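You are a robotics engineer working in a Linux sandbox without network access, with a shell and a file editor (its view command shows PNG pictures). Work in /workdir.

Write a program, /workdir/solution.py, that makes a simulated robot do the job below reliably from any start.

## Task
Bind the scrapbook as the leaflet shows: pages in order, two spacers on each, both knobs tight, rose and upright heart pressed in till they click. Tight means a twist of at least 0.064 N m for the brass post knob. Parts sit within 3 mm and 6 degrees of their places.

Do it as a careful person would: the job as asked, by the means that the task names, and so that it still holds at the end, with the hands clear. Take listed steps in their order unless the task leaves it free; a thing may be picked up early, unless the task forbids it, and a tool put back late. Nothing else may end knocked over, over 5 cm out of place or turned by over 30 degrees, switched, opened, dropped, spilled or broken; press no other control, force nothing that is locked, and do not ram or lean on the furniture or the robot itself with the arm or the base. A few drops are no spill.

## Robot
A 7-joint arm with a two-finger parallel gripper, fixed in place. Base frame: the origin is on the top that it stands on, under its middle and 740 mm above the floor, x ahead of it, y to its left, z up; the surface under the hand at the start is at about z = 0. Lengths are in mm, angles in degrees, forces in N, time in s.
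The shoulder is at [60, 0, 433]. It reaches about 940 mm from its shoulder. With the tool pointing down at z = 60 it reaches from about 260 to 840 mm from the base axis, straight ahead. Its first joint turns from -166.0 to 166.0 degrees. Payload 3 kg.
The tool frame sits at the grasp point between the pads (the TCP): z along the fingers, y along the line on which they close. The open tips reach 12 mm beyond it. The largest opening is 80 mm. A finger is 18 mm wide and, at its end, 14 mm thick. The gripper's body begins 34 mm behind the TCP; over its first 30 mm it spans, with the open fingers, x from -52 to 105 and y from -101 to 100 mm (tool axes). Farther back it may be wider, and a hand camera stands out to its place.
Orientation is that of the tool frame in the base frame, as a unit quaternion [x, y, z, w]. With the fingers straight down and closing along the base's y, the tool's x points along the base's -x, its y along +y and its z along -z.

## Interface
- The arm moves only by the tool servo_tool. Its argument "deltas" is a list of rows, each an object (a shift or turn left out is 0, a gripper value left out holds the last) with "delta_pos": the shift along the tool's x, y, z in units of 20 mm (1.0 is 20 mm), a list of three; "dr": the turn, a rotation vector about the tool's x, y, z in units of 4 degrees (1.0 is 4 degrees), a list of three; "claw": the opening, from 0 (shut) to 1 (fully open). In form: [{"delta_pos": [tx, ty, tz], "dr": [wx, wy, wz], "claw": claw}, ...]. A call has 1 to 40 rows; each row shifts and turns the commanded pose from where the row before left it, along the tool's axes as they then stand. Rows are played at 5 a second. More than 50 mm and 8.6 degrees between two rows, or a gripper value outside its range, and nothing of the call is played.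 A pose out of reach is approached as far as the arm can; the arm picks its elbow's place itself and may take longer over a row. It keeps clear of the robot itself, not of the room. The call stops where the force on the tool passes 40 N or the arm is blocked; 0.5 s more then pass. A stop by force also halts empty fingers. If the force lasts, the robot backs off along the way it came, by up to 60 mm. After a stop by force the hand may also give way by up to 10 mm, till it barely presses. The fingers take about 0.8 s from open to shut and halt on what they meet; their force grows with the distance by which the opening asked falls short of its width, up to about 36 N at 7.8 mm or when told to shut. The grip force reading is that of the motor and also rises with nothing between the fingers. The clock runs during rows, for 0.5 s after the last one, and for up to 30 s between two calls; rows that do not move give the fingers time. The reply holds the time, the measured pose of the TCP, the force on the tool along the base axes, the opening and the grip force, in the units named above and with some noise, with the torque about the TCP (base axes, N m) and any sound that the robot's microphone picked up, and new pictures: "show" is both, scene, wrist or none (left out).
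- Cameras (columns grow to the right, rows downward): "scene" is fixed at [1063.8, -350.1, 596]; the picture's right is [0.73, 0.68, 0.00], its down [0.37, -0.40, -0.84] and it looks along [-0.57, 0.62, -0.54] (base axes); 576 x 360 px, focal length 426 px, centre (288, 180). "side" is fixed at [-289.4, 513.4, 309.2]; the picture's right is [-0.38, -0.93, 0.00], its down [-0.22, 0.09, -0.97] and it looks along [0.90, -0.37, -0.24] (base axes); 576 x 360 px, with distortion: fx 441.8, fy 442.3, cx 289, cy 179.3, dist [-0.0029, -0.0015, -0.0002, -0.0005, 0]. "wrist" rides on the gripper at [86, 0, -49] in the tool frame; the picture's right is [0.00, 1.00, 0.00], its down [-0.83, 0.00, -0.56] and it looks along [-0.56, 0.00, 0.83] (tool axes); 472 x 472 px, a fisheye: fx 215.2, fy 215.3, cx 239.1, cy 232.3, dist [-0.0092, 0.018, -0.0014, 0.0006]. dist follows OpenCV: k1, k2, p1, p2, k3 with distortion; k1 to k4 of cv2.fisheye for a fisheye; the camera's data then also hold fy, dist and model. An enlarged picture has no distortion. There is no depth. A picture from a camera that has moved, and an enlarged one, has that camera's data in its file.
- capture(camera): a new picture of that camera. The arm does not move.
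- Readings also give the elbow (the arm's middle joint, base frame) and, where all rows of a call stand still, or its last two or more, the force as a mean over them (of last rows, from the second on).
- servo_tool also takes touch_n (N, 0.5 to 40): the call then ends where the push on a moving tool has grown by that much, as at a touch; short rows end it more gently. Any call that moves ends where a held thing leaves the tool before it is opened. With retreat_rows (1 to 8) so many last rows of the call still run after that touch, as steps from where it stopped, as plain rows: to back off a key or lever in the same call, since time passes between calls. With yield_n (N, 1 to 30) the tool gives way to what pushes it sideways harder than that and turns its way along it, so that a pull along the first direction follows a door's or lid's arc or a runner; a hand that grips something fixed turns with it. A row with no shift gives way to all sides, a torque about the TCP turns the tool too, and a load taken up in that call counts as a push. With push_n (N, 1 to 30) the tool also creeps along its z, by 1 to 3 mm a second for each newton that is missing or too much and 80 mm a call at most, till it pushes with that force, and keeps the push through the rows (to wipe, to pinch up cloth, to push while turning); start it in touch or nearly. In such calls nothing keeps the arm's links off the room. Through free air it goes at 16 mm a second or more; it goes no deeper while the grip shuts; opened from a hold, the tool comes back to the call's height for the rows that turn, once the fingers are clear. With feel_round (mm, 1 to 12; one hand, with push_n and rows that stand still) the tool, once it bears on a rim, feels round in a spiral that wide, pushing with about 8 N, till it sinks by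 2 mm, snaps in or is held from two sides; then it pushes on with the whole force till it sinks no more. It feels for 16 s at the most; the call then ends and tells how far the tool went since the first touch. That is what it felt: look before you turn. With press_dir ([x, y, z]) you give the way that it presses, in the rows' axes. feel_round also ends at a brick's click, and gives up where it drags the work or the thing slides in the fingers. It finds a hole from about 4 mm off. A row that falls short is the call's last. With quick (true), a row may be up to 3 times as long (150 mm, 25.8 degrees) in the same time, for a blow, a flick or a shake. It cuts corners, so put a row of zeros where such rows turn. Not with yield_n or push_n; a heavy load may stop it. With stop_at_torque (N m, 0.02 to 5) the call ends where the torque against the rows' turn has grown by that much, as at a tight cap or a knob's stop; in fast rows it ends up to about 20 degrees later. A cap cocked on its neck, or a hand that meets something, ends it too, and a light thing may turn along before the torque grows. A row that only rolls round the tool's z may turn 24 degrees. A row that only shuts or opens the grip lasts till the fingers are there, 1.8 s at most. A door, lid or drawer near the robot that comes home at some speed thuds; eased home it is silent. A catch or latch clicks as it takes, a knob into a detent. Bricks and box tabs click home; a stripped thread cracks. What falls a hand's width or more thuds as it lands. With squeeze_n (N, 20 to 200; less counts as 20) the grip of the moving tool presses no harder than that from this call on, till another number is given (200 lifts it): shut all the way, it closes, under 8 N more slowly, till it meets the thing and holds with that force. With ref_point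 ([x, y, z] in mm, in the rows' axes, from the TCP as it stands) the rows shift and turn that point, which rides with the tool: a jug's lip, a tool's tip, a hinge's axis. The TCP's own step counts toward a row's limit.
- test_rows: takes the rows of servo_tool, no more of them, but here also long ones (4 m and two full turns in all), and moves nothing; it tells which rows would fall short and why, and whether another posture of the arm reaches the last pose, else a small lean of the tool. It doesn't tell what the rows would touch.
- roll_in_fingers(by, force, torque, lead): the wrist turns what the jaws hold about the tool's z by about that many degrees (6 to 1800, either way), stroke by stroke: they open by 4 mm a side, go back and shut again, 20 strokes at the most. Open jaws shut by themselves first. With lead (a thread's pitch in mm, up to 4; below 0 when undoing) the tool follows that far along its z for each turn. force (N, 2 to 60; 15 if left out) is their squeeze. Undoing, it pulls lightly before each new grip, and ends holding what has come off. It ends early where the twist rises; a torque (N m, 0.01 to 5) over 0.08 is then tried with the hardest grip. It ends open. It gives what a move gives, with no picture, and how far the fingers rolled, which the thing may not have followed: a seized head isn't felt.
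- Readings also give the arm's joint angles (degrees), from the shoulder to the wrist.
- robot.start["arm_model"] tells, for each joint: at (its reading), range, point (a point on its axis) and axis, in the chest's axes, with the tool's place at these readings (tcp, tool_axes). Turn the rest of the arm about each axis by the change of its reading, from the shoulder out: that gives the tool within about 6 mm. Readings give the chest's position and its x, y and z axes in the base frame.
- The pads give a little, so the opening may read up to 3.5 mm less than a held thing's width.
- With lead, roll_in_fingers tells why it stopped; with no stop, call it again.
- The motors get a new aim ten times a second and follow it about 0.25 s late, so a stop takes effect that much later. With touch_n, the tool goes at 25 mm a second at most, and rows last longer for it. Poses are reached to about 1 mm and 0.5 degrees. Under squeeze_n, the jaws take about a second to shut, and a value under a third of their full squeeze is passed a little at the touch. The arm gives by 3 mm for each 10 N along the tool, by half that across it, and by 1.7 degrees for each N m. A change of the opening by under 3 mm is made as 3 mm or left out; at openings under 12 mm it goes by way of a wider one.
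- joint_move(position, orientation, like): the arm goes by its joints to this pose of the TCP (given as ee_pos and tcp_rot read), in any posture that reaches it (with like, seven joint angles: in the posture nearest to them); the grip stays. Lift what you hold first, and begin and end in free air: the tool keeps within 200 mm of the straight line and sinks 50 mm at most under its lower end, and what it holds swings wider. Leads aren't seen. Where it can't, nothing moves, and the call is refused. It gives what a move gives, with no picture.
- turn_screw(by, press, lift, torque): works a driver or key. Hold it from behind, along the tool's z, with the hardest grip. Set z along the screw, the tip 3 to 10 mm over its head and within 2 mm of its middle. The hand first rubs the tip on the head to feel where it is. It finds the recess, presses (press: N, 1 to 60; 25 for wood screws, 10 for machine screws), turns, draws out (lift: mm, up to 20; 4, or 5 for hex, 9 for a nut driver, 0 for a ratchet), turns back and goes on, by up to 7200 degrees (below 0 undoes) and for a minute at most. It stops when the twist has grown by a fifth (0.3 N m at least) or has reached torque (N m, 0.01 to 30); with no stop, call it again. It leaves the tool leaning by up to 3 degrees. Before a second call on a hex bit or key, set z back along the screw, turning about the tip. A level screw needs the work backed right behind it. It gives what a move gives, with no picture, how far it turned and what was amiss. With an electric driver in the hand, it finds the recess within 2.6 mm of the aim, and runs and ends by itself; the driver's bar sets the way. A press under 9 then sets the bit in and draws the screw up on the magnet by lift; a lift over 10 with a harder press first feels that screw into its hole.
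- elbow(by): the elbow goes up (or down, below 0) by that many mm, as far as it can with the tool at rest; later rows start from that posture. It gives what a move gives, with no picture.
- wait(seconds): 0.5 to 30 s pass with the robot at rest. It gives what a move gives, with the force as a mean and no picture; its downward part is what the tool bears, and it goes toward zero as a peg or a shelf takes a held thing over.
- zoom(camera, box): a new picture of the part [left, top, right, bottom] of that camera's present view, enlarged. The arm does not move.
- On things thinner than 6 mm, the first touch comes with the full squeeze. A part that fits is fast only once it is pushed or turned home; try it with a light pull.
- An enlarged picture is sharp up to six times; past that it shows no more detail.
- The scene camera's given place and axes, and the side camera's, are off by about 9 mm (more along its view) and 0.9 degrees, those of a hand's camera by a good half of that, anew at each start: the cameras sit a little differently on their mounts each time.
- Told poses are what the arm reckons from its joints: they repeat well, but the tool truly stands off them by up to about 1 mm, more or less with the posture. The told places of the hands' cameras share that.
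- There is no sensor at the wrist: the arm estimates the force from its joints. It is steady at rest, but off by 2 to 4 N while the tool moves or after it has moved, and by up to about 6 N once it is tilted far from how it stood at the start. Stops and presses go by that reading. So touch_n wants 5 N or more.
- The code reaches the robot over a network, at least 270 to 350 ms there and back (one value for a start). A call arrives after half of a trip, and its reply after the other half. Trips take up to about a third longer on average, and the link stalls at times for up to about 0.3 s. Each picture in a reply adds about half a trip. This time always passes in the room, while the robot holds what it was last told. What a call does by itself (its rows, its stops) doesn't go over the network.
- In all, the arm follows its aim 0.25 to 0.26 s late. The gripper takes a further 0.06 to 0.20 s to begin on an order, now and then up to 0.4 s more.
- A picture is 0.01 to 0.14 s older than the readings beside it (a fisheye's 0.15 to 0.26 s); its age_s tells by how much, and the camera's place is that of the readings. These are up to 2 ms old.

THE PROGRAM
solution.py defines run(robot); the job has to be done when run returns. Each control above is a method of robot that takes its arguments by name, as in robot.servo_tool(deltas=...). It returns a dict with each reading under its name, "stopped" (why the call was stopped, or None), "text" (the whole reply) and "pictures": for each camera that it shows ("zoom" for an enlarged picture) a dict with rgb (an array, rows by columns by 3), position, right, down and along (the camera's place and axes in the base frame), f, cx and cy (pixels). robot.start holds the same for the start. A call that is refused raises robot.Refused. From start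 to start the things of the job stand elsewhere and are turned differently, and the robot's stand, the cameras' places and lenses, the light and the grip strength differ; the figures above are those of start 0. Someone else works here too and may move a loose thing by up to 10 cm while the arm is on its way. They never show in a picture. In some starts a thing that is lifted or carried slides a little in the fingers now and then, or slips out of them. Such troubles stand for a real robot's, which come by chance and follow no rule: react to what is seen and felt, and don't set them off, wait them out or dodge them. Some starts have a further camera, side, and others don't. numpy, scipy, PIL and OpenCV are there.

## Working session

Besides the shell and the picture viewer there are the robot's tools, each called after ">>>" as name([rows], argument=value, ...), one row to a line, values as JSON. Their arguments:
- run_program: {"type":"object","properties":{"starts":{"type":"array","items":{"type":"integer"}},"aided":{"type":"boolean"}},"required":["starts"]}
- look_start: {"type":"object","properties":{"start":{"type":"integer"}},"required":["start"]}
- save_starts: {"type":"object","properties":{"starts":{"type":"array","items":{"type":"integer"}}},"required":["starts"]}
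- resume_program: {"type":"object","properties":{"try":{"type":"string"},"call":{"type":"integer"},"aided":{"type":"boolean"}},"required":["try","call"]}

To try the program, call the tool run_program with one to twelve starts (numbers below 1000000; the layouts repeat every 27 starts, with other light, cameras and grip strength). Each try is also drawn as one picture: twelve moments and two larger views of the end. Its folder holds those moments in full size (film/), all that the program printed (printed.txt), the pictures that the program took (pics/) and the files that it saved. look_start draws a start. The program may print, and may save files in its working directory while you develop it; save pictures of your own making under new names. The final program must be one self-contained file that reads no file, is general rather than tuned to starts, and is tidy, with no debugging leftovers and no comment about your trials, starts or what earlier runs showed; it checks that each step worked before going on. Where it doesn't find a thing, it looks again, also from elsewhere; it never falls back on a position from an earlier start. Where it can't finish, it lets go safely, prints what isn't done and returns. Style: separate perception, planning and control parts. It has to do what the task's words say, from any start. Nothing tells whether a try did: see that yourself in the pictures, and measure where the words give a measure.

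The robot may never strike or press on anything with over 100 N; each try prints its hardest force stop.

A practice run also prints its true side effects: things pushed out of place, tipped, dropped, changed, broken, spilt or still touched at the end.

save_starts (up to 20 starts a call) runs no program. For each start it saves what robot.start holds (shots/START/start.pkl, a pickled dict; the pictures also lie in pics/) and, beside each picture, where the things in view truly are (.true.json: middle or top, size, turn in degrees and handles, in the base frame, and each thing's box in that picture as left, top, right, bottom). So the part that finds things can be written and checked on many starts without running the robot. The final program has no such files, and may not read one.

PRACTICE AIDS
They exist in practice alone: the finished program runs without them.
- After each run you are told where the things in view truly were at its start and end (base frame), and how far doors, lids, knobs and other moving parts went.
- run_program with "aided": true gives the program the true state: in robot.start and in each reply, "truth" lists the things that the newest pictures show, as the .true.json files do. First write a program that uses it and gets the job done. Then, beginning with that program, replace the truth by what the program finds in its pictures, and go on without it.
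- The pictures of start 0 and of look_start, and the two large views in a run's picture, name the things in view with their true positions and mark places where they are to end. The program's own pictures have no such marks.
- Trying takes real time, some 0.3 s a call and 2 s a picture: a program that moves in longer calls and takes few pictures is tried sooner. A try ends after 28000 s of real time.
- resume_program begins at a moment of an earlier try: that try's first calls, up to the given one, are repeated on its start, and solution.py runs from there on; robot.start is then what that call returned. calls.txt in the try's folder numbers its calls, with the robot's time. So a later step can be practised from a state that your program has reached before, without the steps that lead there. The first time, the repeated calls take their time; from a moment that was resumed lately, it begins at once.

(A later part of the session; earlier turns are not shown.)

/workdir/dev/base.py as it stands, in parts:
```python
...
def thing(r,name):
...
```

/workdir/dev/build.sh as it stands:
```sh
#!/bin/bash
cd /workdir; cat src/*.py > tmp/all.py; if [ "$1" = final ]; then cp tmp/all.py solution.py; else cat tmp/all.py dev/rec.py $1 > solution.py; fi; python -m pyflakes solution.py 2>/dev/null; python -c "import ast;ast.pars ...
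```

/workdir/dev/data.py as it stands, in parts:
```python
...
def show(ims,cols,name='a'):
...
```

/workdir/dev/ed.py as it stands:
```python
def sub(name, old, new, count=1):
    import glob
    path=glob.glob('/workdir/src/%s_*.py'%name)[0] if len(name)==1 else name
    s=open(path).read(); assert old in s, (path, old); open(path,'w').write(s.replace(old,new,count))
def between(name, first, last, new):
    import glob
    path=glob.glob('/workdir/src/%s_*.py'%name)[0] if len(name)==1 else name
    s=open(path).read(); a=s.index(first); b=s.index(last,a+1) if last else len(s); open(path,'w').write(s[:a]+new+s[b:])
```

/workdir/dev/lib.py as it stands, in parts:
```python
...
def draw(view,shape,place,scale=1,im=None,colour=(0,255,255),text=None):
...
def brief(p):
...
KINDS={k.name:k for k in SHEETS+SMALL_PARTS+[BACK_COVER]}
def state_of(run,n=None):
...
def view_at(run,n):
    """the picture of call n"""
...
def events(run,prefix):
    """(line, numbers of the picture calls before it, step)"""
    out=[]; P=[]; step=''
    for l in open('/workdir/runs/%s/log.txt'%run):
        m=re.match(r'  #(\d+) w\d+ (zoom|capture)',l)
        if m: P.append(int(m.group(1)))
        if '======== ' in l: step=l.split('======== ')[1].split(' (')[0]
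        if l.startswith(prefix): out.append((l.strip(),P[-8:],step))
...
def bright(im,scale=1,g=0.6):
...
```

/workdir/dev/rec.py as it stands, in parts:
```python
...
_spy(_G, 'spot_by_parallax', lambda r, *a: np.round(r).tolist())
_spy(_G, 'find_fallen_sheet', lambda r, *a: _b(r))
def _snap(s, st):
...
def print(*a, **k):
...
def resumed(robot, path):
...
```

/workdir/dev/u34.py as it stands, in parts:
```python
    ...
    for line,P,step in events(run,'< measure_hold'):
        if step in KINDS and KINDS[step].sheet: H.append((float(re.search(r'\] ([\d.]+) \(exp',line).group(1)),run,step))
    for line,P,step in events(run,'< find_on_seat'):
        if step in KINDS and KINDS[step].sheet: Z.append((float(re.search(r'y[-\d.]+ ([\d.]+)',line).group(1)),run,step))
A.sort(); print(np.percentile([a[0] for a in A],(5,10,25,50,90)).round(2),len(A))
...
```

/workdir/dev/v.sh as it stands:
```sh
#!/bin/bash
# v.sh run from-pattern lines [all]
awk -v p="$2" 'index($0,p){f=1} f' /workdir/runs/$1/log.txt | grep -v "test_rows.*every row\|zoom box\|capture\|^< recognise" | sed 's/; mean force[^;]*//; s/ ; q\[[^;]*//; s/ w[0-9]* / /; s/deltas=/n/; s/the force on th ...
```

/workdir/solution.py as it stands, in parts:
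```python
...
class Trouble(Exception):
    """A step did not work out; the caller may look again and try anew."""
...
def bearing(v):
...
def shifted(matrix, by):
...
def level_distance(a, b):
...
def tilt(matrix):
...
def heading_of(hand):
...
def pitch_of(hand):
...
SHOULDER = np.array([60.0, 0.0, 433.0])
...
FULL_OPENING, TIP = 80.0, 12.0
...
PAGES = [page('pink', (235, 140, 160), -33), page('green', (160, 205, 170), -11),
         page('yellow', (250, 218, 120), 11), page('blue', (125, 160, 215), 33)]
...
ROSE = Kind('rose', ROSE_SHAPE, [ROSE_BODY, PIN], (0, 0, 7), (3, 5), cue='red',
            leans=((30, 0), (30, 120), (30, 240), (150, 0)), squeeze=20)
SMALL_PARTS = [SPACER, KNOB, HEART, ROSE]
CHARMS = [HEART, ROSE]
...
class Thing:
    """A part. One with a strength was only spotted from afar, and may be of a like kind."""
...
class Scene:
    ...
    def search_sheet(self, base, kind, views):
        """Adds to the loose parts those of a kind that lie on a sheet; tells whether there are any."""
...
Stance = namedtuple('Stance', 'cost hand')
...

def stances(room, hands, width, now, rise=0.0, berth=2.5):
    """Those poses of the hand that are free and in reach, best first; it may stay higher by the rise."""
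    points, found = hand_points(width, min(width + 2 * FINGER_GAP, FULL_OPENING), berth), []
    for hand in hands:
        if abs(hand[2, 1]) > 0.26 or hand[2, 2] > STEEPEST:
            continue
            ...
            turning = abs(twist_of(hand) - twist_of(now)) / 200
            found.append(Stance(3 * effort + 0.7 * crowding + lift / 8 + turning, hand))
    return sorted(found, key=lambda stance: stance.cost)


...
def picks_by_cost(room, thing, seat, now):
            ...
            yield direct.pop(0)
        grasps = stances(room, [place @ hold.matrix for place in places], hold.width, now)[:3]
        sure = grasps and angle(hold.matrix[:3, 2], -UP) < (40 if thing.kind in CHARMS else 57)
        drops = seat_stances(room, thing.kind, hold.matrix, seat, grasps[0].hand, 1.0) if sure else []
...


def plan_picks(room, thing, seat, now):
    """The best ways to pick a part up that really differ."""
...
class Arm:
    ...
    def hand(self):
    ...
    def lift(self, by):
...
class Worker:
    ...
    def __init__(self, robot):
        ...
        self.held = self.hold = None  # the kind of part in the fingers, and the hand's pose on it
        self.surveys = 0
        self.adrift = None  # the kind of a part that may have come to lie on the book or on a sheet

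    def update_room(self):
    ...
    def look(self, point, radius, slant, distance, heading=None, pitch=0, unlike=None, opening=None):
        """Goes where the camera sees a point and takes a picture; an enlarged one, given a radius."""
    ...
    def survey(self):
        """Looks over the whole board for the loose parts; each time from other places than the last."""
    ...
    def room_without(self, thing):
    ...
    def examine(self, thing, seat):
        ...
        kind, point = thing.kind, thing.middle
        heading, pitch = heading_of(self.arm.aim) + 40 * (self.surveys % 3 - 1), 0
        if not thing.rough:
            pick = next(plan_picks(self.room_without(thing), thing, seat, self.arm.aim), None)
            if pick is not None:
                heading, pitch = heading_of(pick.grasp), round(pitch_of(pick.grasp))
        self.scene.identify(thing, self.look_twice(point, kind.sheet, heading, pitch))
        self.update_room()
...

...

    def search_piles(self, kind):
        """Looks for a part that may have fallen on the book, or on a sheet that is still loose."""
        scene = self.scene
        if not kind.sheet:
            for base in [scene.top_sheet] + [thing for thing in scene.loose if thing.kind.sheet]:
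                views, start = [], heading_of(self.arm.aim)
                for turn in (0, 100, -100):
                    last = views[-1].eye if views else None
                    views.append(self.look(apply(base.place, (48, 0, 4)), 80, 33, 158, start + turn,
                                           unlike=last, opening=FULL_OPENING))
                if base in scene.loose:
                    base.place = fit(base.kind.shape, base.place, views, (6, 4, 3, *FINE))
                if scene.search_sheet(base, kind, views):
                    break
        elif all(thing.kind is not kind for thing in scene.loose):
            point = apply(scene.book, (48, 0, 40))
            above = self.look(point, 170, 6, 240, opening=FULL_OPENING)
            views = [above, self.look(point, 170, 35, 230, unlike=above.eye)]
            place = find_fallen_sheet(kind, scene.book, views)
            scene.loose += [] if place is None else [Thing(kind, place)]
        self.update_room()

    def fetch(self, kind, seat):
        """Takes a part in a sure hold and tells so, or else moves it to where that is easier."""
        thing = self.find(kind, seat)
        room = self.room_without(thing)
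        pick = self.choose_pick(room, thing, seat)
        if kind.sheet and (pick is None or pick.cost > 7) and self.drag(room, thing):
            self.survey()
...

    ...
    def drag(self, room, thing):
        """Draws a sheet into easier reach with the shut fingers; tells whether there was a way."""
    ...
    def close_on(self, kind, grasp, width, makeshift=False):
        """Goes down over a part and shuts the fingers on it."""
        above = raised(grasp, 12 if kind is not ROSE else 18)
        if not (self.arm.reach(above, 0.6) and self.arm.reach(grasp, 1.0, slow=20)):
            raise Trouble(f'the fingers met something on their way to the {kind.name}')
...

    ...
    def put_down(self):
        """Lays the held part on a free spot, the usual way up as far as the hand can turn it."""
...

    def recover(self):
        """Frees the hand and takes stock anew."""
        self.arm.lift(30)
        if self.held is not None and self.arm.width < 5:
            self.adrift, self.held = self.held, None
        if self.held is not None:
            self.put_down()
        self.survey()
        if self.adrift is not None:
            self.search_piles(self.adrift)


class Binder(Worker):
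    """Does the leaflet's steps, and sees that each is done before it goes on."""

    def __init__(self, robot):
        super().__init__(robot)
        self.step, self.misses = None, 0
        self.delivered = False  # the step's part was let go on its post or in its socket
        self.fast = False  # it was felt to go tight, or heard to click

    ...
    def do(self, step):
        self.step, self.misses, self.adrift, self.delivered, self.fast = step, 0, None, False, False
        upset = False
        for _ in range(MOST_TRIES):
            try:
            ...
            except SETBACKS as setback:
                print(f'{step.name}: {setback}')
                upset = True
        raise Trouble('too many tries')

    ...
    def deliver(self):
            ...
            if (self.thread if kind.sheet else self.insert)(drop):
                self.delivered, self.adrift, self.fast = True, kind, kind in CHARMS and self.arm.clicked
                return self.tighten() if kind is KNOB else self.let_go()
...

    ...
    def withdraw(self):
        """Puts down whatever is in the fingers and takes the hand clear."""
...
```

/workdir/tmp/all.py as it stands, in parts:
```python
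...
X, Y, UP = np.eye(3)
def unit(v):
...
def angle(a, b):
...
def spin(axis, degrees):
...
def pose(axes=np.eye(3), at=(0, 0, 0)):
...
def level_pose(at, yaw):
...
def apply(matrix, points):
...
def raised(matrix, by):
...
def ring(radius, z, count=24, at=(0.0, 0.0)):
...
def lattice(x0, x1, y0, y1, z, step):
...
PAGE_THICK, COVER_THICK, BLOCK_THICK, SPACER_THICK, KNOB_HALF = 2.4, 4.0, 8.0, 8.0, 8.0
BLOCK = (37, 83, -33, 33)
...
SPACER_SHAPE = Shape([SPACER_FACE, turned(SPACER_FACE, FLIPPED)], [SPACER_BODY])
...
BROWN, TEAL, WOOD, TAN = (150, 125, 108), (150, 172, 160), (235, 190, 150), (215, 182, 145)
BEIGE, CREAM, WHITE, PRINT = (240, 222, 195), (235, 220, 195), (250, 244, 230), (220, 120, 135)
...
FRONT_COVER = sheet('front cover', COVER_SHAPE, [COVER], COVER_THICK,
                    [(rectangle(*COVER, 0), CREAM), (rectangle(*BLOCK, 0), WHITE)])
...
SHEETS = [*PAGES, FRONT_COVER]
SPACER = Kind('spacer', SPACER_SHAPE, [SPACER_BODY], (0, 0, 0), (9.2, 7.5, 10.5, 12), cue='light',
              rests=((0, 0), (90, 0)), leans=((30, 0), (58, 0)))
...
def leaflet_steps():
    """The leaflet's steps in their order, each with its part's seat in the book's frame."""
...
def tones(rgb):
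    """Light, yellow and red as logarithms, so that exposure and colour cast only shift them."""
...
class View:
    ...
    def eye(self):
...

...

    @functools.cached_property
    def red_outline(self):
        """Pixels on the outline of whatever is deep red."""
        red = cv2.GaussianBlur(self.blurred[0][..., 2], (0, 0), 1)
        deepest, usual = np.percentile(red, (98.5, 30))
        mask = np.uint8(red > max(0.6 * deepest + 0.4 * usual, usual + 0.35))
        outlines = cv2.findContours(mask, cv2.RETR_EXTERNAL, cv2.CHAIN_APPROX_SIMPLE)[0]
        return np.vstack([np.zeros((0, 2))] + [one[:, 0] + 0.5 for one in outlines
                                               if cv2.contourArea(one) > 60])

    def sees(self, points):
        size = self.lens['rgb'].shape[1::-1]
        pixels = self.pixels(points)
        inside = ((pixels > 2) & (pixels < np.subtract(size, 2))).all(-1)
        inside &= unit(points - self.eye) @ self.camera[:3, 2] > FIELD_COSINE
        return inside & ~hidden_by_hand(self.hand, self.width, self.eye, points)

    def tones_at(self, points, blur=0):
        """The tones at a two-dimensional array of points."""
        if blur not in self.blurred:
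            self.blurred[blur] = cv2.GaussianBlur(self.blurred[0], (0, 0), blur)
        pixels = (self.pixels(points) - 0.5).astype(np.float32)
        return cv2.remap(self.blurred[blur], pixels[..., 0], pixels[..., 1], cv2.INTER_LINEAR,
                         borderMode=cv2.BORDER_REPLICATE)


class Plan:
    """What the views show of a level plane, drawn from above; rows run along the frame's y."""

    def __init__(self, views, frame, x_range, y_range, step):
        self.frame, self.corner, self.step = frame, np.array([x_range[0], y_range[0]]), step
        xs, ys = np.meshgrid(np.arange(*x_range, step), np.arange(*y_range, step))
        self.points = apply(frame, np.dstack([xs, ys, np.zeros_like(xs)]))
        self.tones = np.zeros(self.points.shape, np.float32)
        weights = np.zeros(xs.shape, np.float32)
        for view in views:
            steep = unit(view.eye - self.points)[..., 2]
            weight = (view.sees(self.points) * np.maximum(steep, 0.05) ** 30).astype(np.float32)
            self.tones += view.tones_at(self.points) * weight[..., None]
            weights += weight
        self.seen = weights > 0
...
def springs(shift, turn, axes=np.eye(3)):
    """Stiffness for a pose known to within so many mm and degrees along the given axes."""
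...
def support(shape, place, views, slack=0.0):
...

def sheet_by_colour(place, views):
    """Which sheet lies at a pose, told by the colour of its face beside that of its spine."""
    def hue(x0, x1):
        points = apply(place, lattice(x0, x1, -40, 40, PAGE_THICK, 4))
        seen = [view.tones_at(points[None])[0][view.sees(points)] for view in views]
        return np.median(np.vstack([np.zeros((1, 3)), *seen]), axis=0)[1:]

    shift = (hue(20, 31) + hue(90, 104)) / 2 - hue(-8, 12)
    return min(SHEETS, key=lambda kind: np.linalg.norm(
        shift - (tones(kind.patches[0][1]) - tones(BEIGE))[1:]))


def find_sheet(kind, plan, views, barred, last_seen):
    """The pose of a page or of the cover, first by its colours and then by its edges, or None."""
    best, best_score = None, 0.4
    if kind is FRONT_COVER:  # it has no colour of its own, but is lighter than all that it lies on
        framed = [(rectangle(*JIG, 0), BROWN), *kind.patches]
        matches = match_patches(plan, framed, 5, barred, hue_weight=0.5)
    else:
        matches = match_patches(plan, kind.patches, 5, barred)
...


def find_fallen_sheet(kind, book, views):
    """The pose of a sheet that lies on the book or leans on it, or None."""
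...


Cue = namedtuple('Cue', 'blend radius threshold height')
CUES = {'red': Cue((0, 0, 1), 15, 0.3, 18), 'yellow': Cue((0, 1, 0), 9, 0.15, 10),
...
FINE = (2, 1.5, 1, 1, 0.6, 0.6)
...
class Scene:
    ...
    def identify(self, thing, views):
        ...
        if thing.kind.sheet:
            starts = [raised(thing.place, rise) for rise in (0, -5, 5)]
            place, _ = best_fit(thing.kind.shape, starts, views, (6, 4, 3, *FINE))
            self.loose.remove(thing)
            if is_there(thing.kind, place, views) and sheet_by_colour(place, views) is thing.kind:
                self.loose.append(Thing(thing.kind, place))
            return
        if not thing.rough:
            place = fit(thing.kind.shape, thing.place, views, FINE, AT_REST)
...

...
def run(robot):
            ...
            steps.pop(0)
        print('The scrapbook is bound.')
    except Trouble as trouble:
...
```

```bash
cd /workdir/dev; cat x4.py; cat > e3.py <<'EOF'
from ed import *
between('e', "def sheet_by_colour(place, views):", "def find_sheet(", '''def sheet_by_colour(place, views):
    """Which sheet lies at a pose, told by the colour of its face beside that of its spine.

    Shade makes a colour warmer, and bright light makes it paler.
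    """
    def hue(tone):
        return tone[1:] + tone[0] * np.array([0.22, 0.15])

    def strip(x0, x1):
        points = apply(place, lattice(x0, x1, -40, 40, PAGE_THICK, 4))
        seen = [view.tones_at(points[None])[0][view.sees(points)] for view in views]
        return np.median(np.vstack([np.zeros((1, 3)), *seen]), axis=0)

    shift = hue((strip(20, 31) + strip(90, 104)) / 2 - strip(-8, 12))
    return min(SHEETS, key=lambda kind: np.linalg.norm(
        shift - 0.6 * hue(tones(kind.patches[0][1]) - tones(BEIGE))))


''')
between('e', "def find_fallen_sheet(kind, book, views):", "Cue = namedtuple", '''@functools.cache
def swatches(kind):
    """Points on and round a sheet, about its middle, and the pattern of the tones there."""
    points, colours = [], []
    for x, y in itertools.product((-24, 2, 26, 48, 60, 72, 96, 124), (-58, -38, -18, 0, 18, 38, 58)):
        under = [colour for corners, colour in kind.patches
                 if cv2.pointPolygonTest(np.float32(corners[:, :2]), (x, y), False) > 0]
        on_block = BLOCK[0] < x < BLOCK[1] and BLOCK[2] < y < BLOCK[3]
        points.append((x - kind.middle[0], y, BLOCK_THICK * (on_block - 0.5)))
        colours.append(under[-1] if under else BROWN)
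    pattern = tones(colours) - tones(colours).mean(0)
    return np.array(points), pattern


def sheet_likeness(kind, axes, middles, views):
    """How well a sheet's colours fit the views, for one way of lying and many places of its middle."""
    points, pattern = swatches(kind)
    emphasis = np.float32([1, 0.5, 0.5] if kind is FRONT_COVER else [1, 3, 3])
    pattern = unit((pattern * emphasis).ravel())
    total, weights = np.zeros(len(middles)), 0.3
    for view in views:
        weight = np.maximum(unit(view.eye - middles) @ axes[:, 2] - 0.2, 0)
        if weight.any():
            seen = view.tones_at(middles[:, None] + points @ axes.T, 1.5) * emphasis
            seen = (seen - seen.mean(1, keepdims=True)).reshape(len(middles), -1)
            total += weight * (seen @ pattern) / np.sqrt(np.sum(seen ** 2, axis=1) + 0.5)
            weights += weight
    return total / weights


def best_lie(kind, options, views):
    """For each option of axes and places of the middle, the likeness and the pose that fit best."""
    found = []
    for axes, middles in options:
        scores = sheet_likeness(kind, axes, middles, views)
        found.append((scores.max(), pose(axes, middles[scores.argmax()] - axes @ kind.middle)))
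    return sorted(found, key=lambda one: -one[0])


def facing_views(kind, place, views):
    return [view for view in views if angle(view.eye - apply(place, kind.middle), place[:3, 2]) < 66]


def find_fallen_sheet(kind, point, views):
    """The pose of a sheet that lies or leans anyhow near a point, or None."""
    tips = [np.eye(3)] + [spin(axis, lean) for lean, count in ((22, 6), (44, 10), (64, 12))
                          for axis in ring(1, 0, count)]
    lies = [tip @ spin(UP, turn) for tip in tips for turn in range(0, 360, 20)]
    spots = np.vstack([point * [1, 1, 0] + lattice(-112, 112, -112, 112, z, 16) for z in range(14, 100, 17)])
    options = [(axes, spots[spots[:, 2] > -((kind.points - kind.middle) @ axes[2]).min() - 9])
               for axes in lies]
    nudges = np.array(list(itertools.product((-6, 0, 6), repeat=3)))
    places = []
    for _, place in best_lie(kind, options, views)[:12]:
        for size in (1, 1, 0.5):
            axes, middle = place[:3, :3], apply(place, kind.middle)
            options = [(spin(nudge, size) @ axes, middle + size * nudges) for nudge in nudges]
            place = best_lie(kind, options, views)[0][1]
        near = facing_views(kind, place, views)
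        places.append(fit(kind.shape, place, near, (8, 6, 4, 3, *FINE), springs(10, 10)))
    places.sort(key=lambda place: -support(kind.shape, place, facing_views(kind, place, views))[0])
    return next((place for place in places if is_sheet(kind, place, views)), None)


def is_sheet(kind, place, views):
    """Whether the views that face it show this very sheet at a pose."""
    views = facing_views(kind, place, views)
    scores = sorted(agreement(kind.shape, place, [view]) for view in views)
    return bool(views) and np.mean(scores[-2:]) > 0.6 and sheet_by_colour(place, views) is kind


''')
sub('e', """            starts = [raised(thing.place, rise) for rise in (0, -5, 5)]
            place, _ = best_fit(thing.kind.shape, starts, views, (6, 4, 3, *FINE))
            self.loose.remove(thing)
            if is_there(thing.kind, place, views) and sheet_by_colour(place, views) is thing.kind:
""", """            starts = [raised(thing.place, rise) for rise in (0, -5, 5)]
            starts.append(thing.place @ level_pose(thing.kind.middle * [2, 0, 0], 180))  # end for end
            place, _ = best_fit(thing.kind.shape, starts, facing_views(thing.kind, thing.place, views),
                                (6, 4, 3, *FINE))
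            self.loose.remove(thing)
            if is_sheet(thing.kind, place, views):
""")
EOF
python e3.py; cat > u35.py <<'EOF'
from lib import *
import time
def trial(run,ns,name,point,tag=''):
    V=[view_at(run,n) for n in ns]; t=time.time(); k=KINDS[name]
    p=find_fallen_sheet(k,np.array(point,float),V)
    print(run,ns,name,'None' if p is None else (np.round(apply(p,k.middle)),brief(p),[round(agreement(k.shape,p,[v]),2) for v in facing_views(k,p,V)]),'%.1fs'%(time.time()-t))
    return [draw(v,k.shape,p) if p is not None else v.lens['rgb'] for v in V]
if __name__=='__main__':
    run='028_start160'; E=events(run,'< find_fallen_sheet'); ims=[]
    P=[e[1][-2:] for e in E]; print(P)
    ims+=trial(run,P[0]+P[1],'pink page',(163,-462,100))
    ims+=trial(run,P[2]+P[3],'pink page',(163,-462,100))
    trial(run,P[0]+P[1],'front cover',(213,-462,100))
    trial(run,P[0]+P[1],'blue page',(163,-462,100))
    show([cv2.resize(i,(380,380)) for i in ims],4)
EOF
python u35.py
```

```text
# staged drops: each part is let fall once on its way to the book
import random
def stage(w, rng, shares=(0.45, 0.7, 0.85, 1.0, 1.0)):
    done = set()
    go = Worker.run_along
    def run_along(self, poses, opening=None):
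        if self.held is not None and self.step.name not in done and len(poses) > 3:
            done.add(self.step.name)
            n = max(2, int(len(poses) * rng.choice(shares)))
            self.arm.follow(poses[:n]); say('STAGED DROP', self.held.name, _b(np.linalg.inv(self.scene.book) @ self.arm.hand @ np.linalg.inv(self.hold)))
            self.arm.set_opening(min(80, self.arm.width + 8)); self.arm.follow([self.arm.aim] * 3); self.arm.lift(15); self.arm.set_opening(0)
            raise Trouble('staged drop')
        return go(self, poses, opening)
    Worker.run_along = run_along
def _run(robot):
    w, steps = Binder(robot), leaflet_steps()
    stage(w, random.Random(int(robot.start['ee_pos'][0] * 10)))
    try:
        w.find_board(); w.survey()
        for st in steps[:5]: w.do(st)
    except Trouble as t: print('Stopped', t)
    w.withdraw()
MOST_TRIES = 7
[[70, 73], [101, 104], [141, 144], [172, 175], [212, 215], [243, 246], [283, 286], [314, 317], [354, 357], [385, 388], [425, 428], [456, 459], [496, 499], [527, 530], [567, 570]]
028_start160 [70, 73, 101, 104] pink page None 13.7s
028_start160 [141, 144, 172, 175] pink page None 12.7s
028_start160 [70, 73, 101, 104] front cover (array([ 273., -483.,   18.]), '[ 272.4 -422.5   10.5] tilt 0.5 yaw -89.7', [0.67, 0.69, 0.65, 0.72]) 13.1s
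028_start160 [70, 73, 101, 104] blue page None 13.4s
```

View /workdir/tmp/a.png

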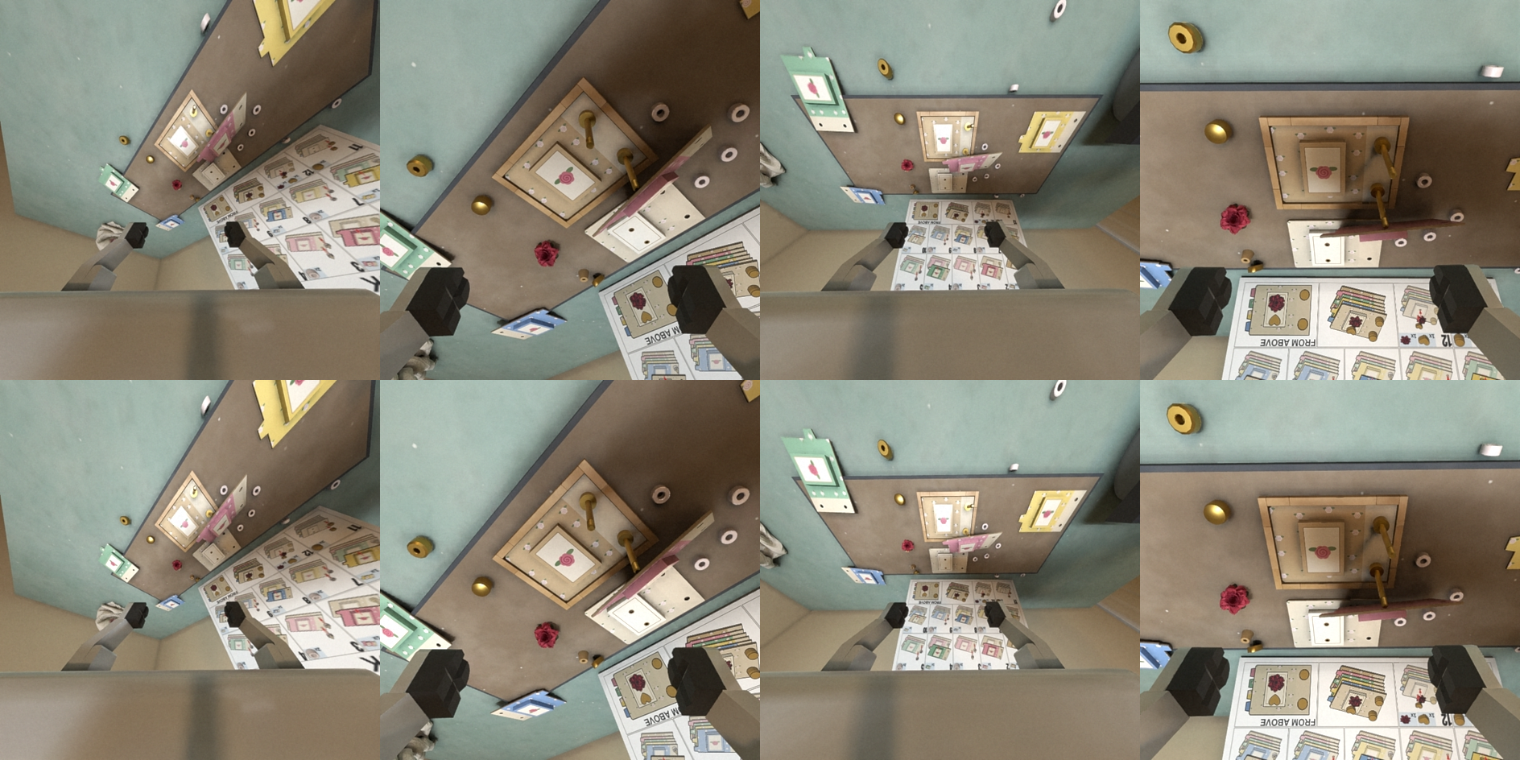

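```bash
cd /workdir/dev; cat > e4.py <<'EOF'
from ed import *
between('h', "    def search_piles(self, kind):", "    def fetch(", '''    def search_piles(self, kind):
        """Looks for a small part that may have fallen on the book, or on a sheet that is still loose."""
        scene = self.scene
        for base in [scene.top_sheet] + [thing for thing in scene.loose if thing.kind.sheet]:
            views, start = [], heading_of(self.arm.aim)
            for turn in (0, 100, -100):
                last = views[-1].eye if views else None
                views.append(self.look(apply(base.place, (48, 0, 4)), 80, 33, 158, start + turn,
                                       unlike=last, opening=FULL_OPENING))
            if base in scene.loose:
                base.place = fit(base.kind.shape, base.place, views, (6, 4, 3, *FINE))
            if scene.search_sheet(base, kind, views):
                break

    def search_round(self, kind):
        """Looks from all sides for a sheet that may lean on something: where it was lost, and the book."""
        points = [self.lost_at, apply(self.scene.book, (48, 0, 0))]
        for point in points[:1 + (level_distance(*points) > 70)]:
            point, first = np.array([*point[:2], 45]), bearing(point - SHOULDER) + 10 * (self.surveys % 3)
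            views = [self.look(point, 170, 28, 240, first + twist, opening=FULL_OPENING)
                     for twist in (100, 180, 260, 340)]
            place = find_fallen_sheet(kind, point, views)
            if place is not None:
                return self.scene.loose.append(Thing(kind, place))

''')
between('h', "    def recover(self):", "class Binder", '''    def recover(self):
        """Frees the hand and takes stock anew."""
        self.arm.lift(30)
        slipped = self.held is not None and self.arm.width < 5
        if slipped or self.adrift is None:
            self.lost_at = self.arm.hand[:3, 3]
        if slipped:
            self.adrift, self.held = self.held, None
        if self.held is not None:
            self.put_down()
        self.survey()
        if self.adrift in SMALL_PARTS:
            self.search_piles(self.adrift)
        elif self.adrift in SHEETS and all(thing.kind is not self.adrift for thing in self.scene.loose):
            self.search_round(self.adrift)
        self.update_room()


''')
sub('h', """        self.surveys = 0
        self.adrift = None  # the kind of a part that may have come to lie on the book or on a sheet
""", """        self.surveys = self.setbacks = 0
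        self.adrift = None  # the kind of a part that may have come to lie on the book or on a sheet
        self.lost_at = None  # about where that happened
""")
sub('h', """        self.step, self.misses, self.adrift, self.delivered, self.fast = step, 0, None, False, False
        upset = False
""", """        self.step, self.misses, self.setbacks = step, 0, 0
        self.adrift, self.lost_at = None, apply(self.seat, step.kind.middle)
        self.delivered = self.fast = upset = False
""")
sub('h', """                print(f'{step.name}: {setback}')
                upset = True
""", """                print(f'{step.name}: {setback}')
                self.setbacks, upset = self.setbacks + 1, True
""")
sub('h', """        heading, pitch = heading_of(self.arm.aim) + 40 * (self.surveys % 3 - 1), 0
        if not thing.rough:
            pick = next(plan_picks(self.room_without(thing), thing, seat, self.arm.aim), None)
            if pick is not None:
                heading, pitch = heading_of(pick.grasp), round(pitch_of(pick.grasp))
""", """        heading, pitch = heading_of(self.arm.aim), 0
        if not thing.rough:
            pick = next(plan_picks(self.room_without(thing), thing, seat, self.arm.aim), None)
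            if pick is not None:
                heading, pitch = heading_of(pick.grasp), round(pitch_of(pick.grasp))
        heading += (0, 0, 45, -45, 100, -100)[self.setbacks % 6]  # another light may show more
""")
sub('h', "self.delivered, self.adrift, self.fast = True, kind, kind in CHARMS and self.arm.clicked", "self.delivered, self.fast = True, kind in CHARMS and self.arm.clicked\n                self.adrift, self.lost_at = kind, self.arm.hand[:3, 3]")
sub('h', "if kind.sheet and (pick is None or pick.cost > 7) and self.drag(room, thing):", "awkward = kind.sheet and tilt(thing.place) < 18 and (pick is None or pick.cost > 7)\n        if awkward and self.drag(room, thing):")
# a leaning sheet may be taken with the fingers off level, along its normal
sub('f', '''def stances(room, hands, width, now, rise=0.0, berth=2.5):
    """Those poses of the hand that are free and in reach, best first; it may stay higher by the rise."""
''', '''def stances(room, hands, width, now, rise=0.0, berth=2.5, cant=0.26):
    """Those poses of the hand that are free and in reach, best first.

    The hand may stay higher by the rise. The cant limits how far off level the fingers close.
    """
''')
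sub('f', "if abs(hand[2, 1]) > 0.26 or", "if abs(hand[2, 1]) > cant or")
sub('f', "found.append(Stance(3 * effort + 0.7 * crowding + lift / 8 + turning, hand))", "found.append(Stance(3 * effort + 0.7 * crowding + lift / 8 + turning + abs(hand[2, 1]), hand))")
sub('f', "        grasps = stances(room, [place @ hold.matrix for place in places], hold.width, now)[:3]\n", "        hands = [place @ hold.matrix for place in places]\n        grasps = stances(room, hands, hold.width, now, cant=0.65 if thing.kind.sheet else 0.26)[:3]\n")
sub('h', """        above = raised(grasp, 12 if kind is not ROSE else 18)
""", """        way = unit(UP - grasp[2, 1] * grasp[:3, 1]) if kind.sheet else UP  # along the sides that it grips
        above = shifted(grasp, (12 if kind is not ROSE else 18) * way)
""")
EOF
python e4.py; cat > x9.py <<'EOF'
def _run(robot):
    w,steps=resumed(robot,'/workdir/runs/028_start160/state_20.pkl')
    w.arm.aim=w.arm.hand; w.surveys=1; w.held=PAGES[0]; w.hold=np.eye(4)
    adv=Binder.advance; first=[1]
    def advance(self,m):
        if first: first.pop(); raise Trouble('slip')
        return adv(self,m)
    Binder.advance=advance
    try: w.do(steps[0])
    except Trouble as t: print(t)
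    w.withdraw()
MOST_TRIES=4
EOF
sed -i "s/_spy(_G, 'find_fallen_sheet'/_spy(_G, 'is_sheet', lambda r, k, p, V: '%s %s %s %s' % (r, k.name, _b(p), [round(agreement(k.shape, p, [v]), 2) for v in facing_views(k, p, V)]))\n&/" rec.py; cd ..; dev/build.sh dev/x9.py; python -c "import runpy; runpy.run_path('solution.py')"; sed -n 45,52p runs/028_start160/calls.txt | cut -c1-150
```

```text
2403 solution.py
45 70.2 s zoom
46 70.7 s test_rows
47 71.0 s test_rows
48 74.3 s servo_tool
49 76.1 s servo_tool
50 76.4 s test_rows
51 80.0 s servo_tool
52 80.3 s capture
```

>>> resume_program(try="028_start160", call=48)

```text
start 160: the program ran to its end; ended at 206 s after 76 calls; force stops 0; side effects: none; picture: runs/029_start160/film.png
truly, at the start (base frame, mm): pink album page middle [261.0, -214.0, 16.0], turned -90.0 degrees; pearl spacer middle [-36.0, -289.0, 4.0], turned -62.0 degrees; pearl spacer middle [51.0, -329.0, 7.0], turned -92.0 degrees; green album page middle [60.0, -742.0, 16.0], turned 178.0 degrees; pearl spacer middle [261.0, -382.0, 15.0], turned -111.0 degrees; pearl spacer middle [339.0, -283.0, 7.0], turned 93.0 degrees; yellow album page middle [133.0, -214.0, 16.0], turned -90.0 degrees; pearl spacer middle [162.0, -370.0, 15.0], turned -159.0 degrees; pearl spacer middle [216.0, -318.0, 15.0], turned -10.0 degrees; blue album page middle [339.0, -789.0, 15.0], turned 81.0 degrees; pearl spacer middle [250.0, -345.0, 15.0], turned 147.0 degrees; pearl spacer middle [339.0, -179.0, 4.0], turned 89.0 degrees; front cover middle [271.0, -470.0, 17.0], turned -90.0 degrees; brass post knob middle [102.0, -583.0, 19.0], turned -174.0 degrees; brass post knob middle [25.0, -591.0, 8.0], turned -17.0 degrees; red paper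 rose middle [211.0, -592.0, 23.0], turned -19.0 degrees
truly, at the end (base frame, mm): pink album page middle [146.0, -476.0, 28.0], turned -90.0 degrees; pearl spacer middle [-36.0, -289.0, 4.0], turned -62.0 degrees; pearl spacer middle [51.0, -329.0, 7.0], turned -92.0 degrees; green album page middle [60.0, -742.0, 16.0], turned 178.0 degrees; pearl spacer middle [261.0, -382.0, 15.0], turned -111.0 degrees; pearl spacer middle [339.0, -283.0, 7.0], turned 93.0 degrees; yellow album page middle [133.0, -214.0, 16.0], turned -90.0 degrees; pearl spacer middle [162.0, -370.0, 15.0], turned -159.0 degrees; pearl spacer middle [216.0, -318.0, 15.0], turned -10.0 degrees; blue album page middle [339.0, -789.0, 15.0], turned 81.0 degrees; pearl spacer middle [250.0, -345.0, 15.0], turned 147.0 degrees; pearl spacer middle [339.0, -179.0, 4.0], turned 89.0 degrees; front cover middle [271.0, -470.0, 17.0], turned -90.0 degrees; brass post knob middle [102.0, -583.0, 19.0], turned -174.0 degrees; brass post knob middle [25.0, -591.0, 8.0], turned -17.0 degrees; red paper rose middle [211.0, -592.0, 23.0], turned -19.0 degrees
pink page: slip
```

```bash
cd /workdir; W=200 dev/v.sh 029_start160 "recover" 40 | grep -v take_stock
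```

```text
> recover 
> survey 
< is_sheet True pink page [192.5, -361.8, 48.0] t49.1 y-82.1 [0.83] 
< find_fallen_sheet [192.5, -361.8, 48.0] t49.1 y-82.1 (13.0s)
< find_on_seat [1.5, -3.1, 2.3] t2.0 y0.8 0.43 
< find_on_seat [0.0, -2.0, 1.2] t0.8 y0.2 0.43 
< find_on_seat [-0.3, 0.1, -0.3] t1.1 y-0.4 0.49 
< is_sheet True pink page [192.2, -361.7, 48.3] t49.6 y-82.0 [0.77, 0.82] 
< choose_pick cost 9.7 [21.16, 60.0, 12.2] [-20.0, -0.0] grasp [224.8, -417.7, 50.3] h-172 p30 tw244 drop [160.8, -482.3, 42.4] h180 p-20 tw266 
< threaded_hole None 
< measure_hold [21.06, 60.15, 12.97] [-19.9, 0.4] 0.79 (expected [20.9, 59.96, 12.98] [-19.9, 0.3]) turn 0.1 
< measure_hold [21.08, 60.14, 12.99] [-19.9, 0.3] 0.73 (expected [21.06, 60.15, 12.97] [-19.9, 0.4]) turn 0.1 
> thread [160.8, -482.4, 42.7] h-180 p-20 tw267
< measure_hold [21.13, 60.14, 12.95] [-19.9, 0.3] 0.73 (expected [21.08, 60.14, 12.99] [-19.9, 0.3]) turn 0.0 
< thread True depth 53.7 left 0.3 
< find_on_seat [0.4, 0.6, 0.1] t0.1 y-0.2 0.79 
END
```

```bash
cd /workdir/dev; cat > u36.py <<'EOF'
from lib import *
import collections
def kind_of(step):
    return 'spacer' if 'spacer' in step else 'knob' if 'knob' in step else 'page' if 'page' in step else step
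H=collections.defaultdict(list);Z=collections.defaultdict(list);T=collections.defaultdict(list)
for r in sorted(glob.glob('/workdir/runs/02[2-9]*_start*')+glob.glob('/workdir/runs/03*_start*')):
    run=os.path.basename(r)
    for line,P,step in events(run,'< measure_hold'):
        H[kind_of(step)].append((float(re.search(r'\] ([\d.]+) \(exp',line).group(1)),run))
    L=open(r+'/log.txt').read().split('\n'); step=''; last=None
    for l in L:
        if '======== ' in l or 'is bound' in l:
            if last: Z[kind_of(step)].append((last,run))
            step=l.split('======== ')[-1].split(' (')[0]; last=None
        if l.startswith('< find_on_seat'): last=float(re.search(r'y[-\d.]+ ([\d.]+)',l).group(1))
        m=re.match(r'< is_there True (\w+) .* (\[[\d., ]+\]) *$',l)
        if m and m.group(1) in KINDS: T[m.group(1)].append((round(float(np.mean(eval(m.group(2)))),2),run))
for name,D in (('hold',H),('seat',Z),('loose',T)):
    for k,v in D.items():
        v.sort(); print(name,k,len(v),np.percentile([a for a,_ in v],(5,25,50,90)).round(2),' '.join('%.2f@%s'%(a,b.replace('_start','/')) for a,b in v[:5]))
EOF
python u36.py
```

```text
hold page 192 [0.63 0.77 0.8  0.86] 0.43@028/161 0.46@028/161 0.47@028/161 0.48@028/161 0.49@028/161
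hold heart 45 [0.78 0.83 0.86 0.89] 0.73@025/20 0.76@025/20 0.77@026/24 0.81@023/11 0.81@024/37
hold spacer 235 [0.74 0.79 0.82 0.86] 0.66@024/38 0.69@024/35 0.71@028/161 0.72@024/38 0.72@028/161
hold front cover 41 [0.68 0.71 0.73 0.77] 0.65@028/136 0.67@028/136 0.68@028/161 0.70@024/38 0.70@026/24
hold knob 57 [0.75 0.79 0.81 0.85] 0.67@026/24 0.72@024/38 0.74@024/37 0.75@025/20 0.77@025/20
hold rose 22 [0.68 0.74 0.79 0.89] 0.65@024/40 0.68@025/22 0.68@026/23 0.70@025/20 0.72@028/136
seat page 51 [0.73 0.78 0.82 0.87] 0.67@028/161 0.71@028/161 0.72@026/23 0.74@024/37 0.75@024/40
seat spacer 102 [0.51 0.58 0.62 0.71] 0.46@028/136 0.50@026/23 0.50@028/161 0.50@028/161 0.51@026/23
seat front cover 12 [0.74 0.79 0.81 0.84] 0.72@028/136 0.76@026/23 0.78@025/20 0.79@024/38 0.80@026/24
seat knob 24 [0.78 0.84 0.87 0.89] 0.72@028/161 0.78@028/161 0.79@024/40 0.79@024/40 0.79@025/22
seat heart 11 [0.8  0.84 0.84 0.86] 0.80@024/40 0.81@025/20 0.84@024/35 0.84@024/38 0.84@025/21
seat rose 11 [0.78 0.8  0.84 0.94] 0.78@025/22 0.79@025/20 0.80@028/161 0.81@026/23 0.81@028/136
loose knob 61 [0.7  0.77 0.79 0.83] 0.57@026/24 0.70@023/10 0.70@023/10 0.70@025/22 0.72@023/10
loose rose 38 [0.76 0.81 0.87 0.94] 0.74@026/23 0.76@025/22 0.76@028/161 0.78@025/22 0.78@026/24
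loose heart 82 [0.7  0.75 0.78 0.84] 0.66@026/23 0.67@024/37 0.69@024/37 0.70@023/13 0.70@024/37
loose spacer 163 [0.62 0.67 0.69 0.74] 0.59@026/23 0.60@025/22 0.61@022/19 0.61@022/19 0.61@026/23
```

```bash
cd /workdir/dev; cat > u37.py <<'EOF'
from lib import *
import collections
pres=[];absn=[];multi=[]
for r in sorted(glob.glob('/workdir/runs/0[12]*_start*')+glob.glob('/workdir/runs/03*_start*')):
    run=os.path.basename(r)
    if int(run[:3])<18 or not os.path.exists(r+'/log.txt'): continue
    step='';ins=False;cur=[]
    for l in open(r+'/log.txt'):
        if '======== ' in l:
            if len(cur)>1: multi.append((run,step,cur))
            step=l.split('======== ')[-1].split(' (')[0]; ins=False; cur=[]
        if 'spacer' not in step: continue
        if l.startswith('< insert True'): ins=True
        if l.startswith('< find_on_seat'):
            s=float(re.search(r'y[-\d.]+ ([\d.]+)',l).group(1)); (pres if ins else absn).append(s)
            if ins: cur.append(s)
print(np.histogram(pres,np.arange(0.1,0.9,0.05))[0]); print(np.histogram(absn,np.arange(0.1,0.9,0.05))[0], sorted(absn)[-6:]); print(multi)
EOF
python u37.py
```

```text
[ 0  5  2  5  2  6  0  4 18 29 37 29 14  3  0]
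[ 7 19 16  0  0  0  0  0  0  0  0  2  1  0  0] [0.23, 0.24, 0.24, 0.68, 0.7, 0.73]
[('024_start35', 'upper spacer on the blue page', [0.72, 0.74]), ('025_start21', 'lower spacer on the green page', [0.38, 0.58]), ('026_start23', 'lower spacer on the pink page', [0.4, 0.63])]
```

```bash
cd /workdir/dev; sed -i 's/            if ins: cur.append(s)/            if ins: cur.append(s)\n            if ins and s<0.45: print(run,step,l.strip())/' u37.py; python u37.py | head -22 | cut -c1-130
```

```text
020_start19 upper spacer on the green page < find_on_seat [0.0, -0.0, -0.5] t0.0 y-1.1 0.26
020_start19 upper spacer on the green page < find_on_seat [-0.1, -0.0, -1.6] t0.3 y-0.5 0.17
020_start19 upper spacer on the green page < find_on_seat [0.0, 0.1, -1.4] t0.3 y1.4 0.28
020_start19 upper spacer on the green page < find_on_seat [-0.0, 0.0, 1.2] t0.2 y0.3 0.29
020_start19 upper spacer on the green page < find_on_seat [-0.1, -0.1, -0.6] t0.8 y-0.7 0.21
020_start19 upper spacer on the green page < find_on_seat [0.0, -0.0, 1.5] t0.6 y-0.5 0.37
020_start19 upper spacer on the green page < find_on_seat [-0.1, 0.0, 0.3] t0.5 y1.3 0.26
020_start19 upper spacer on the green page < find_on_seat [-0.0, -0.1, -1.4] t0.4 y-0.5 0.18
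020_start19 upper spacer on the green page < find_on_seat [0.0, -0.1, 1.2] t0.5 y-0.4 0.37
020_start19 upper spacer on the green page < find_on_seat [0.1, 0.0, 1.3] t0.2 y1.0 0.30
020_start19 upper spacer on the green page < find_on_seat [-0.0, -0.0, -2.0] t0.3 y-1.2 0.19
020_start19 upper spacer on the green page < find_on_seat [-0.1, -0.5, -1.6] t0.8 y-3.0 0.37
020_start19 upper spacer on the green page < find_on_seat [-0.1, 0.0, 0.5] t0.2 y1.6 0.24
020_start19 upper spacer on the green page < find_on_seat [-0.1, -0.1, -1.0] t0.4 y-0.2 0.19
020_start19 upper spacer on the green page < find_on_seat [0.0, -0.2, -0.1] t0.6 y-2.2 0.34
020_start19 upper spacer on the green page < find_on_seat [-0.0, 0.0, 1.7] t0.3 y-0.0 0.32
020_start19 upper spacer on the green page < find_on_seat [-0.0, -0.0, -1.4] t0.6 y-0.5 0.20
020_start19 upper spacer on the green page < find_on_seat [0.0, -0.1, 2.3] t0.6 y-1.4 0.37
025_start21 lower spacer on the green page < find_on_seat [-0.4, 0.4, -0.2] t0.4 y0.6 0.38
026_start23 lower spacer on the pink page < find_on_seat [0.2, -0.3, -0.4] t0.8 y-0.5 0.40
[ 0  5  2  5  2  6  0  4 18 29 37 29 14  3  0]
[ 7 19 16  0  0  0  0  0  0  0  0  2  1  0  0] [0.23, 0.24, 0.24, 0.68, 0.7, 0.73]
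```

```bash
cd /workdir/dev; W=170 ./v.sh 020_start19 "======== upper spacer on the green" 24 | grep -v take_stock; cat > u38.py <<'EOF'
from lib import *
ims=[]
for run,st,idx in (('020_start19','upper spacer on the green page',(0,1,2)),('025_start21','lower spacer on the green page',(0,)),('026_start23','lower spacer on the pink page',(0,)),('028_start136',None,None)):
    E=[e for e in events(run,'< find_on_seat') if e[2]==st or (st is None and 'spacer' in e[2] and e[0].endswith('0.46'))]
    for i in idx or (0,):
        line,P,step=E[i]; S,d=state_of(run,P[-1]); v=view_at(run,P[-1]); seat=S.book@[s for s in leaflet_steps() if s.name==step][0].seat
        p,s=find_on_seat(SPACER,seat,[v]); print(run,step,round(s,2))
        ims.append(draw(v,SPACER_SHAPE,p,im=bright(v.lens['rgb'],1,0.9),text='%.2f'%s))
show([cv2.resize(i,(400,400)) for i in ims],3)
EOF
python u38.py
```

```text
> do ======== upper spacer on the green page (call 214)
< is_there True spacer [451.6, 324.9, 15.6] t0.0 y82.4 [0.55, 0.65] 
< is_there True spacer [453.6, 364.0, 15.6] t0.0 y65.3 [0.59, 0.69] 
< choose_pick cost 0.7 [0.0, -0.0, 9.2] [0.0, -0.0] grasp [453.6, 364.0, 24.8] h-130 p-0 tw188 drop [471.6, 274.1, 49.4] h-135 p0 tw191 
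< measure_hold [-0.42, 0.06, 9.97] [-0.6, 0.3] 0.82 (expected [-0.39, -0.0, 9.42] [0.1, -0.1]) turn 0.7 
< measure_hold [-0.46, 0.08, 10.05] [-0.9, -0.1] 0.83 (expected [-0.42, 0.06, 9.97] [-0.6, 0.3]) turn 0.7 
> insert [471.2, 273.6, 50.2] h-136 p-1 tw191
  #239 go n3 touch_n=8 t382.5 ; [472.2, 273.3, 99.0] ; F[1.2, 0.9, 1.5] ; w14.9; stopped in row 2: TOUCH
  #244 go n20 touch_n=6 t389.0 ; [473.4, 273.6, 97.1] ; F[1.2, 2.0, 3.3] ; w15.5; stopped in row 3: TOUCH
< insert False depth -5.6 left 46.8 
< measure_hold [-0.49, 0.03, 8.87] [-4.8, -5.4] 0.78 (expected [-0.46, 0.08, 10.05] [-0.9, -0.1]) turn 6.6 
> insert [470.2, 273.8, 50.2] h-135 p-5 tw189
  #251 go n4 touch_n=8 t395.2 ; [471.3, 272.7, 97.8] ; F[0.6, -1.0, 1.2] ; w15.5; stopped in row 3: TOUCH
  #255 go n2 t400.3 ; [471.7, 273.0, 98.1] ; F[1.0, -0.1, 2.0] ; w15.5; stops so far: 1, the hardest at 42 N ; stopped in row 2: the force on the tool passed its limit at
  #256 go n20 touch_n=6 t401.9 ; [471.7, 272.9, 98.0] ; F[-0.1, -1.4, 3.5] ; w15.5; stops so far: 1, the hardest at 42 N ; stopped in row 4: TOUCH
  #257 go n8 push_n=8 press_dir=[0.08, 0.09, 0.99] feel_round=3 t412.6 ; [467.1, 272.6, 56.6] ; F[2.1, 1.6, 2.8] ; w15.5; the tool went since the first touch: [-4.4, -0.4
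  #258 go n4 touch_n=6 t414.1 ; [466.9, 272.6, 56.5] ; F[-0.4, 2.4, 2.4] ; w15.5; stops so far: 1, the hardest at 42 N ; stopped in row 4: TOUCH
< insert True depth 33.2 left 6.8 
  #259 go n2 t415.6 ; [466.9, 272.6, 56.7] ; F[0.0, 2.3, 1.4] ; w25.4; stops so far: 1, the hardest at 42 N
  #260 go n4 t417.2 ; [467.1, 272.9, 80.6] ; F[-0.3, 0.6, 0.0] ; w25.4; stops so far: 1, the hardest at 42 N
  #262 go n5 t419.5 ; [462.0, 263.1, 109.9] ; F[2.3, 1.7, -0.4] ; w25.4; stops so far: 1, the hardest at 42 N
< find_on_seat [0.0, -0.0, -0.5] t0.0 y-1.1 0.26 
  #265 go n11 t423.4 ; [475.7, 266.4, 110.4] ; F[1.3, 0.8, -1.9] ; w25.4; stops so far: 1, the hardest at 42 N
< find_on_seat [-0.1, -0.0, -1.6] t0.3 y-0.5 0.17 
020_start19 upper spacer on the green page 0.26
020_start19 upper spacer on the green page 0.17
020_start19 upper spacer on the green page 0.28
025_start21 lower spacer on the green page 0.38
026_start23 lower spacer on the pink page 0.4
028_start136 upper spacer on the pink page 0.46
```

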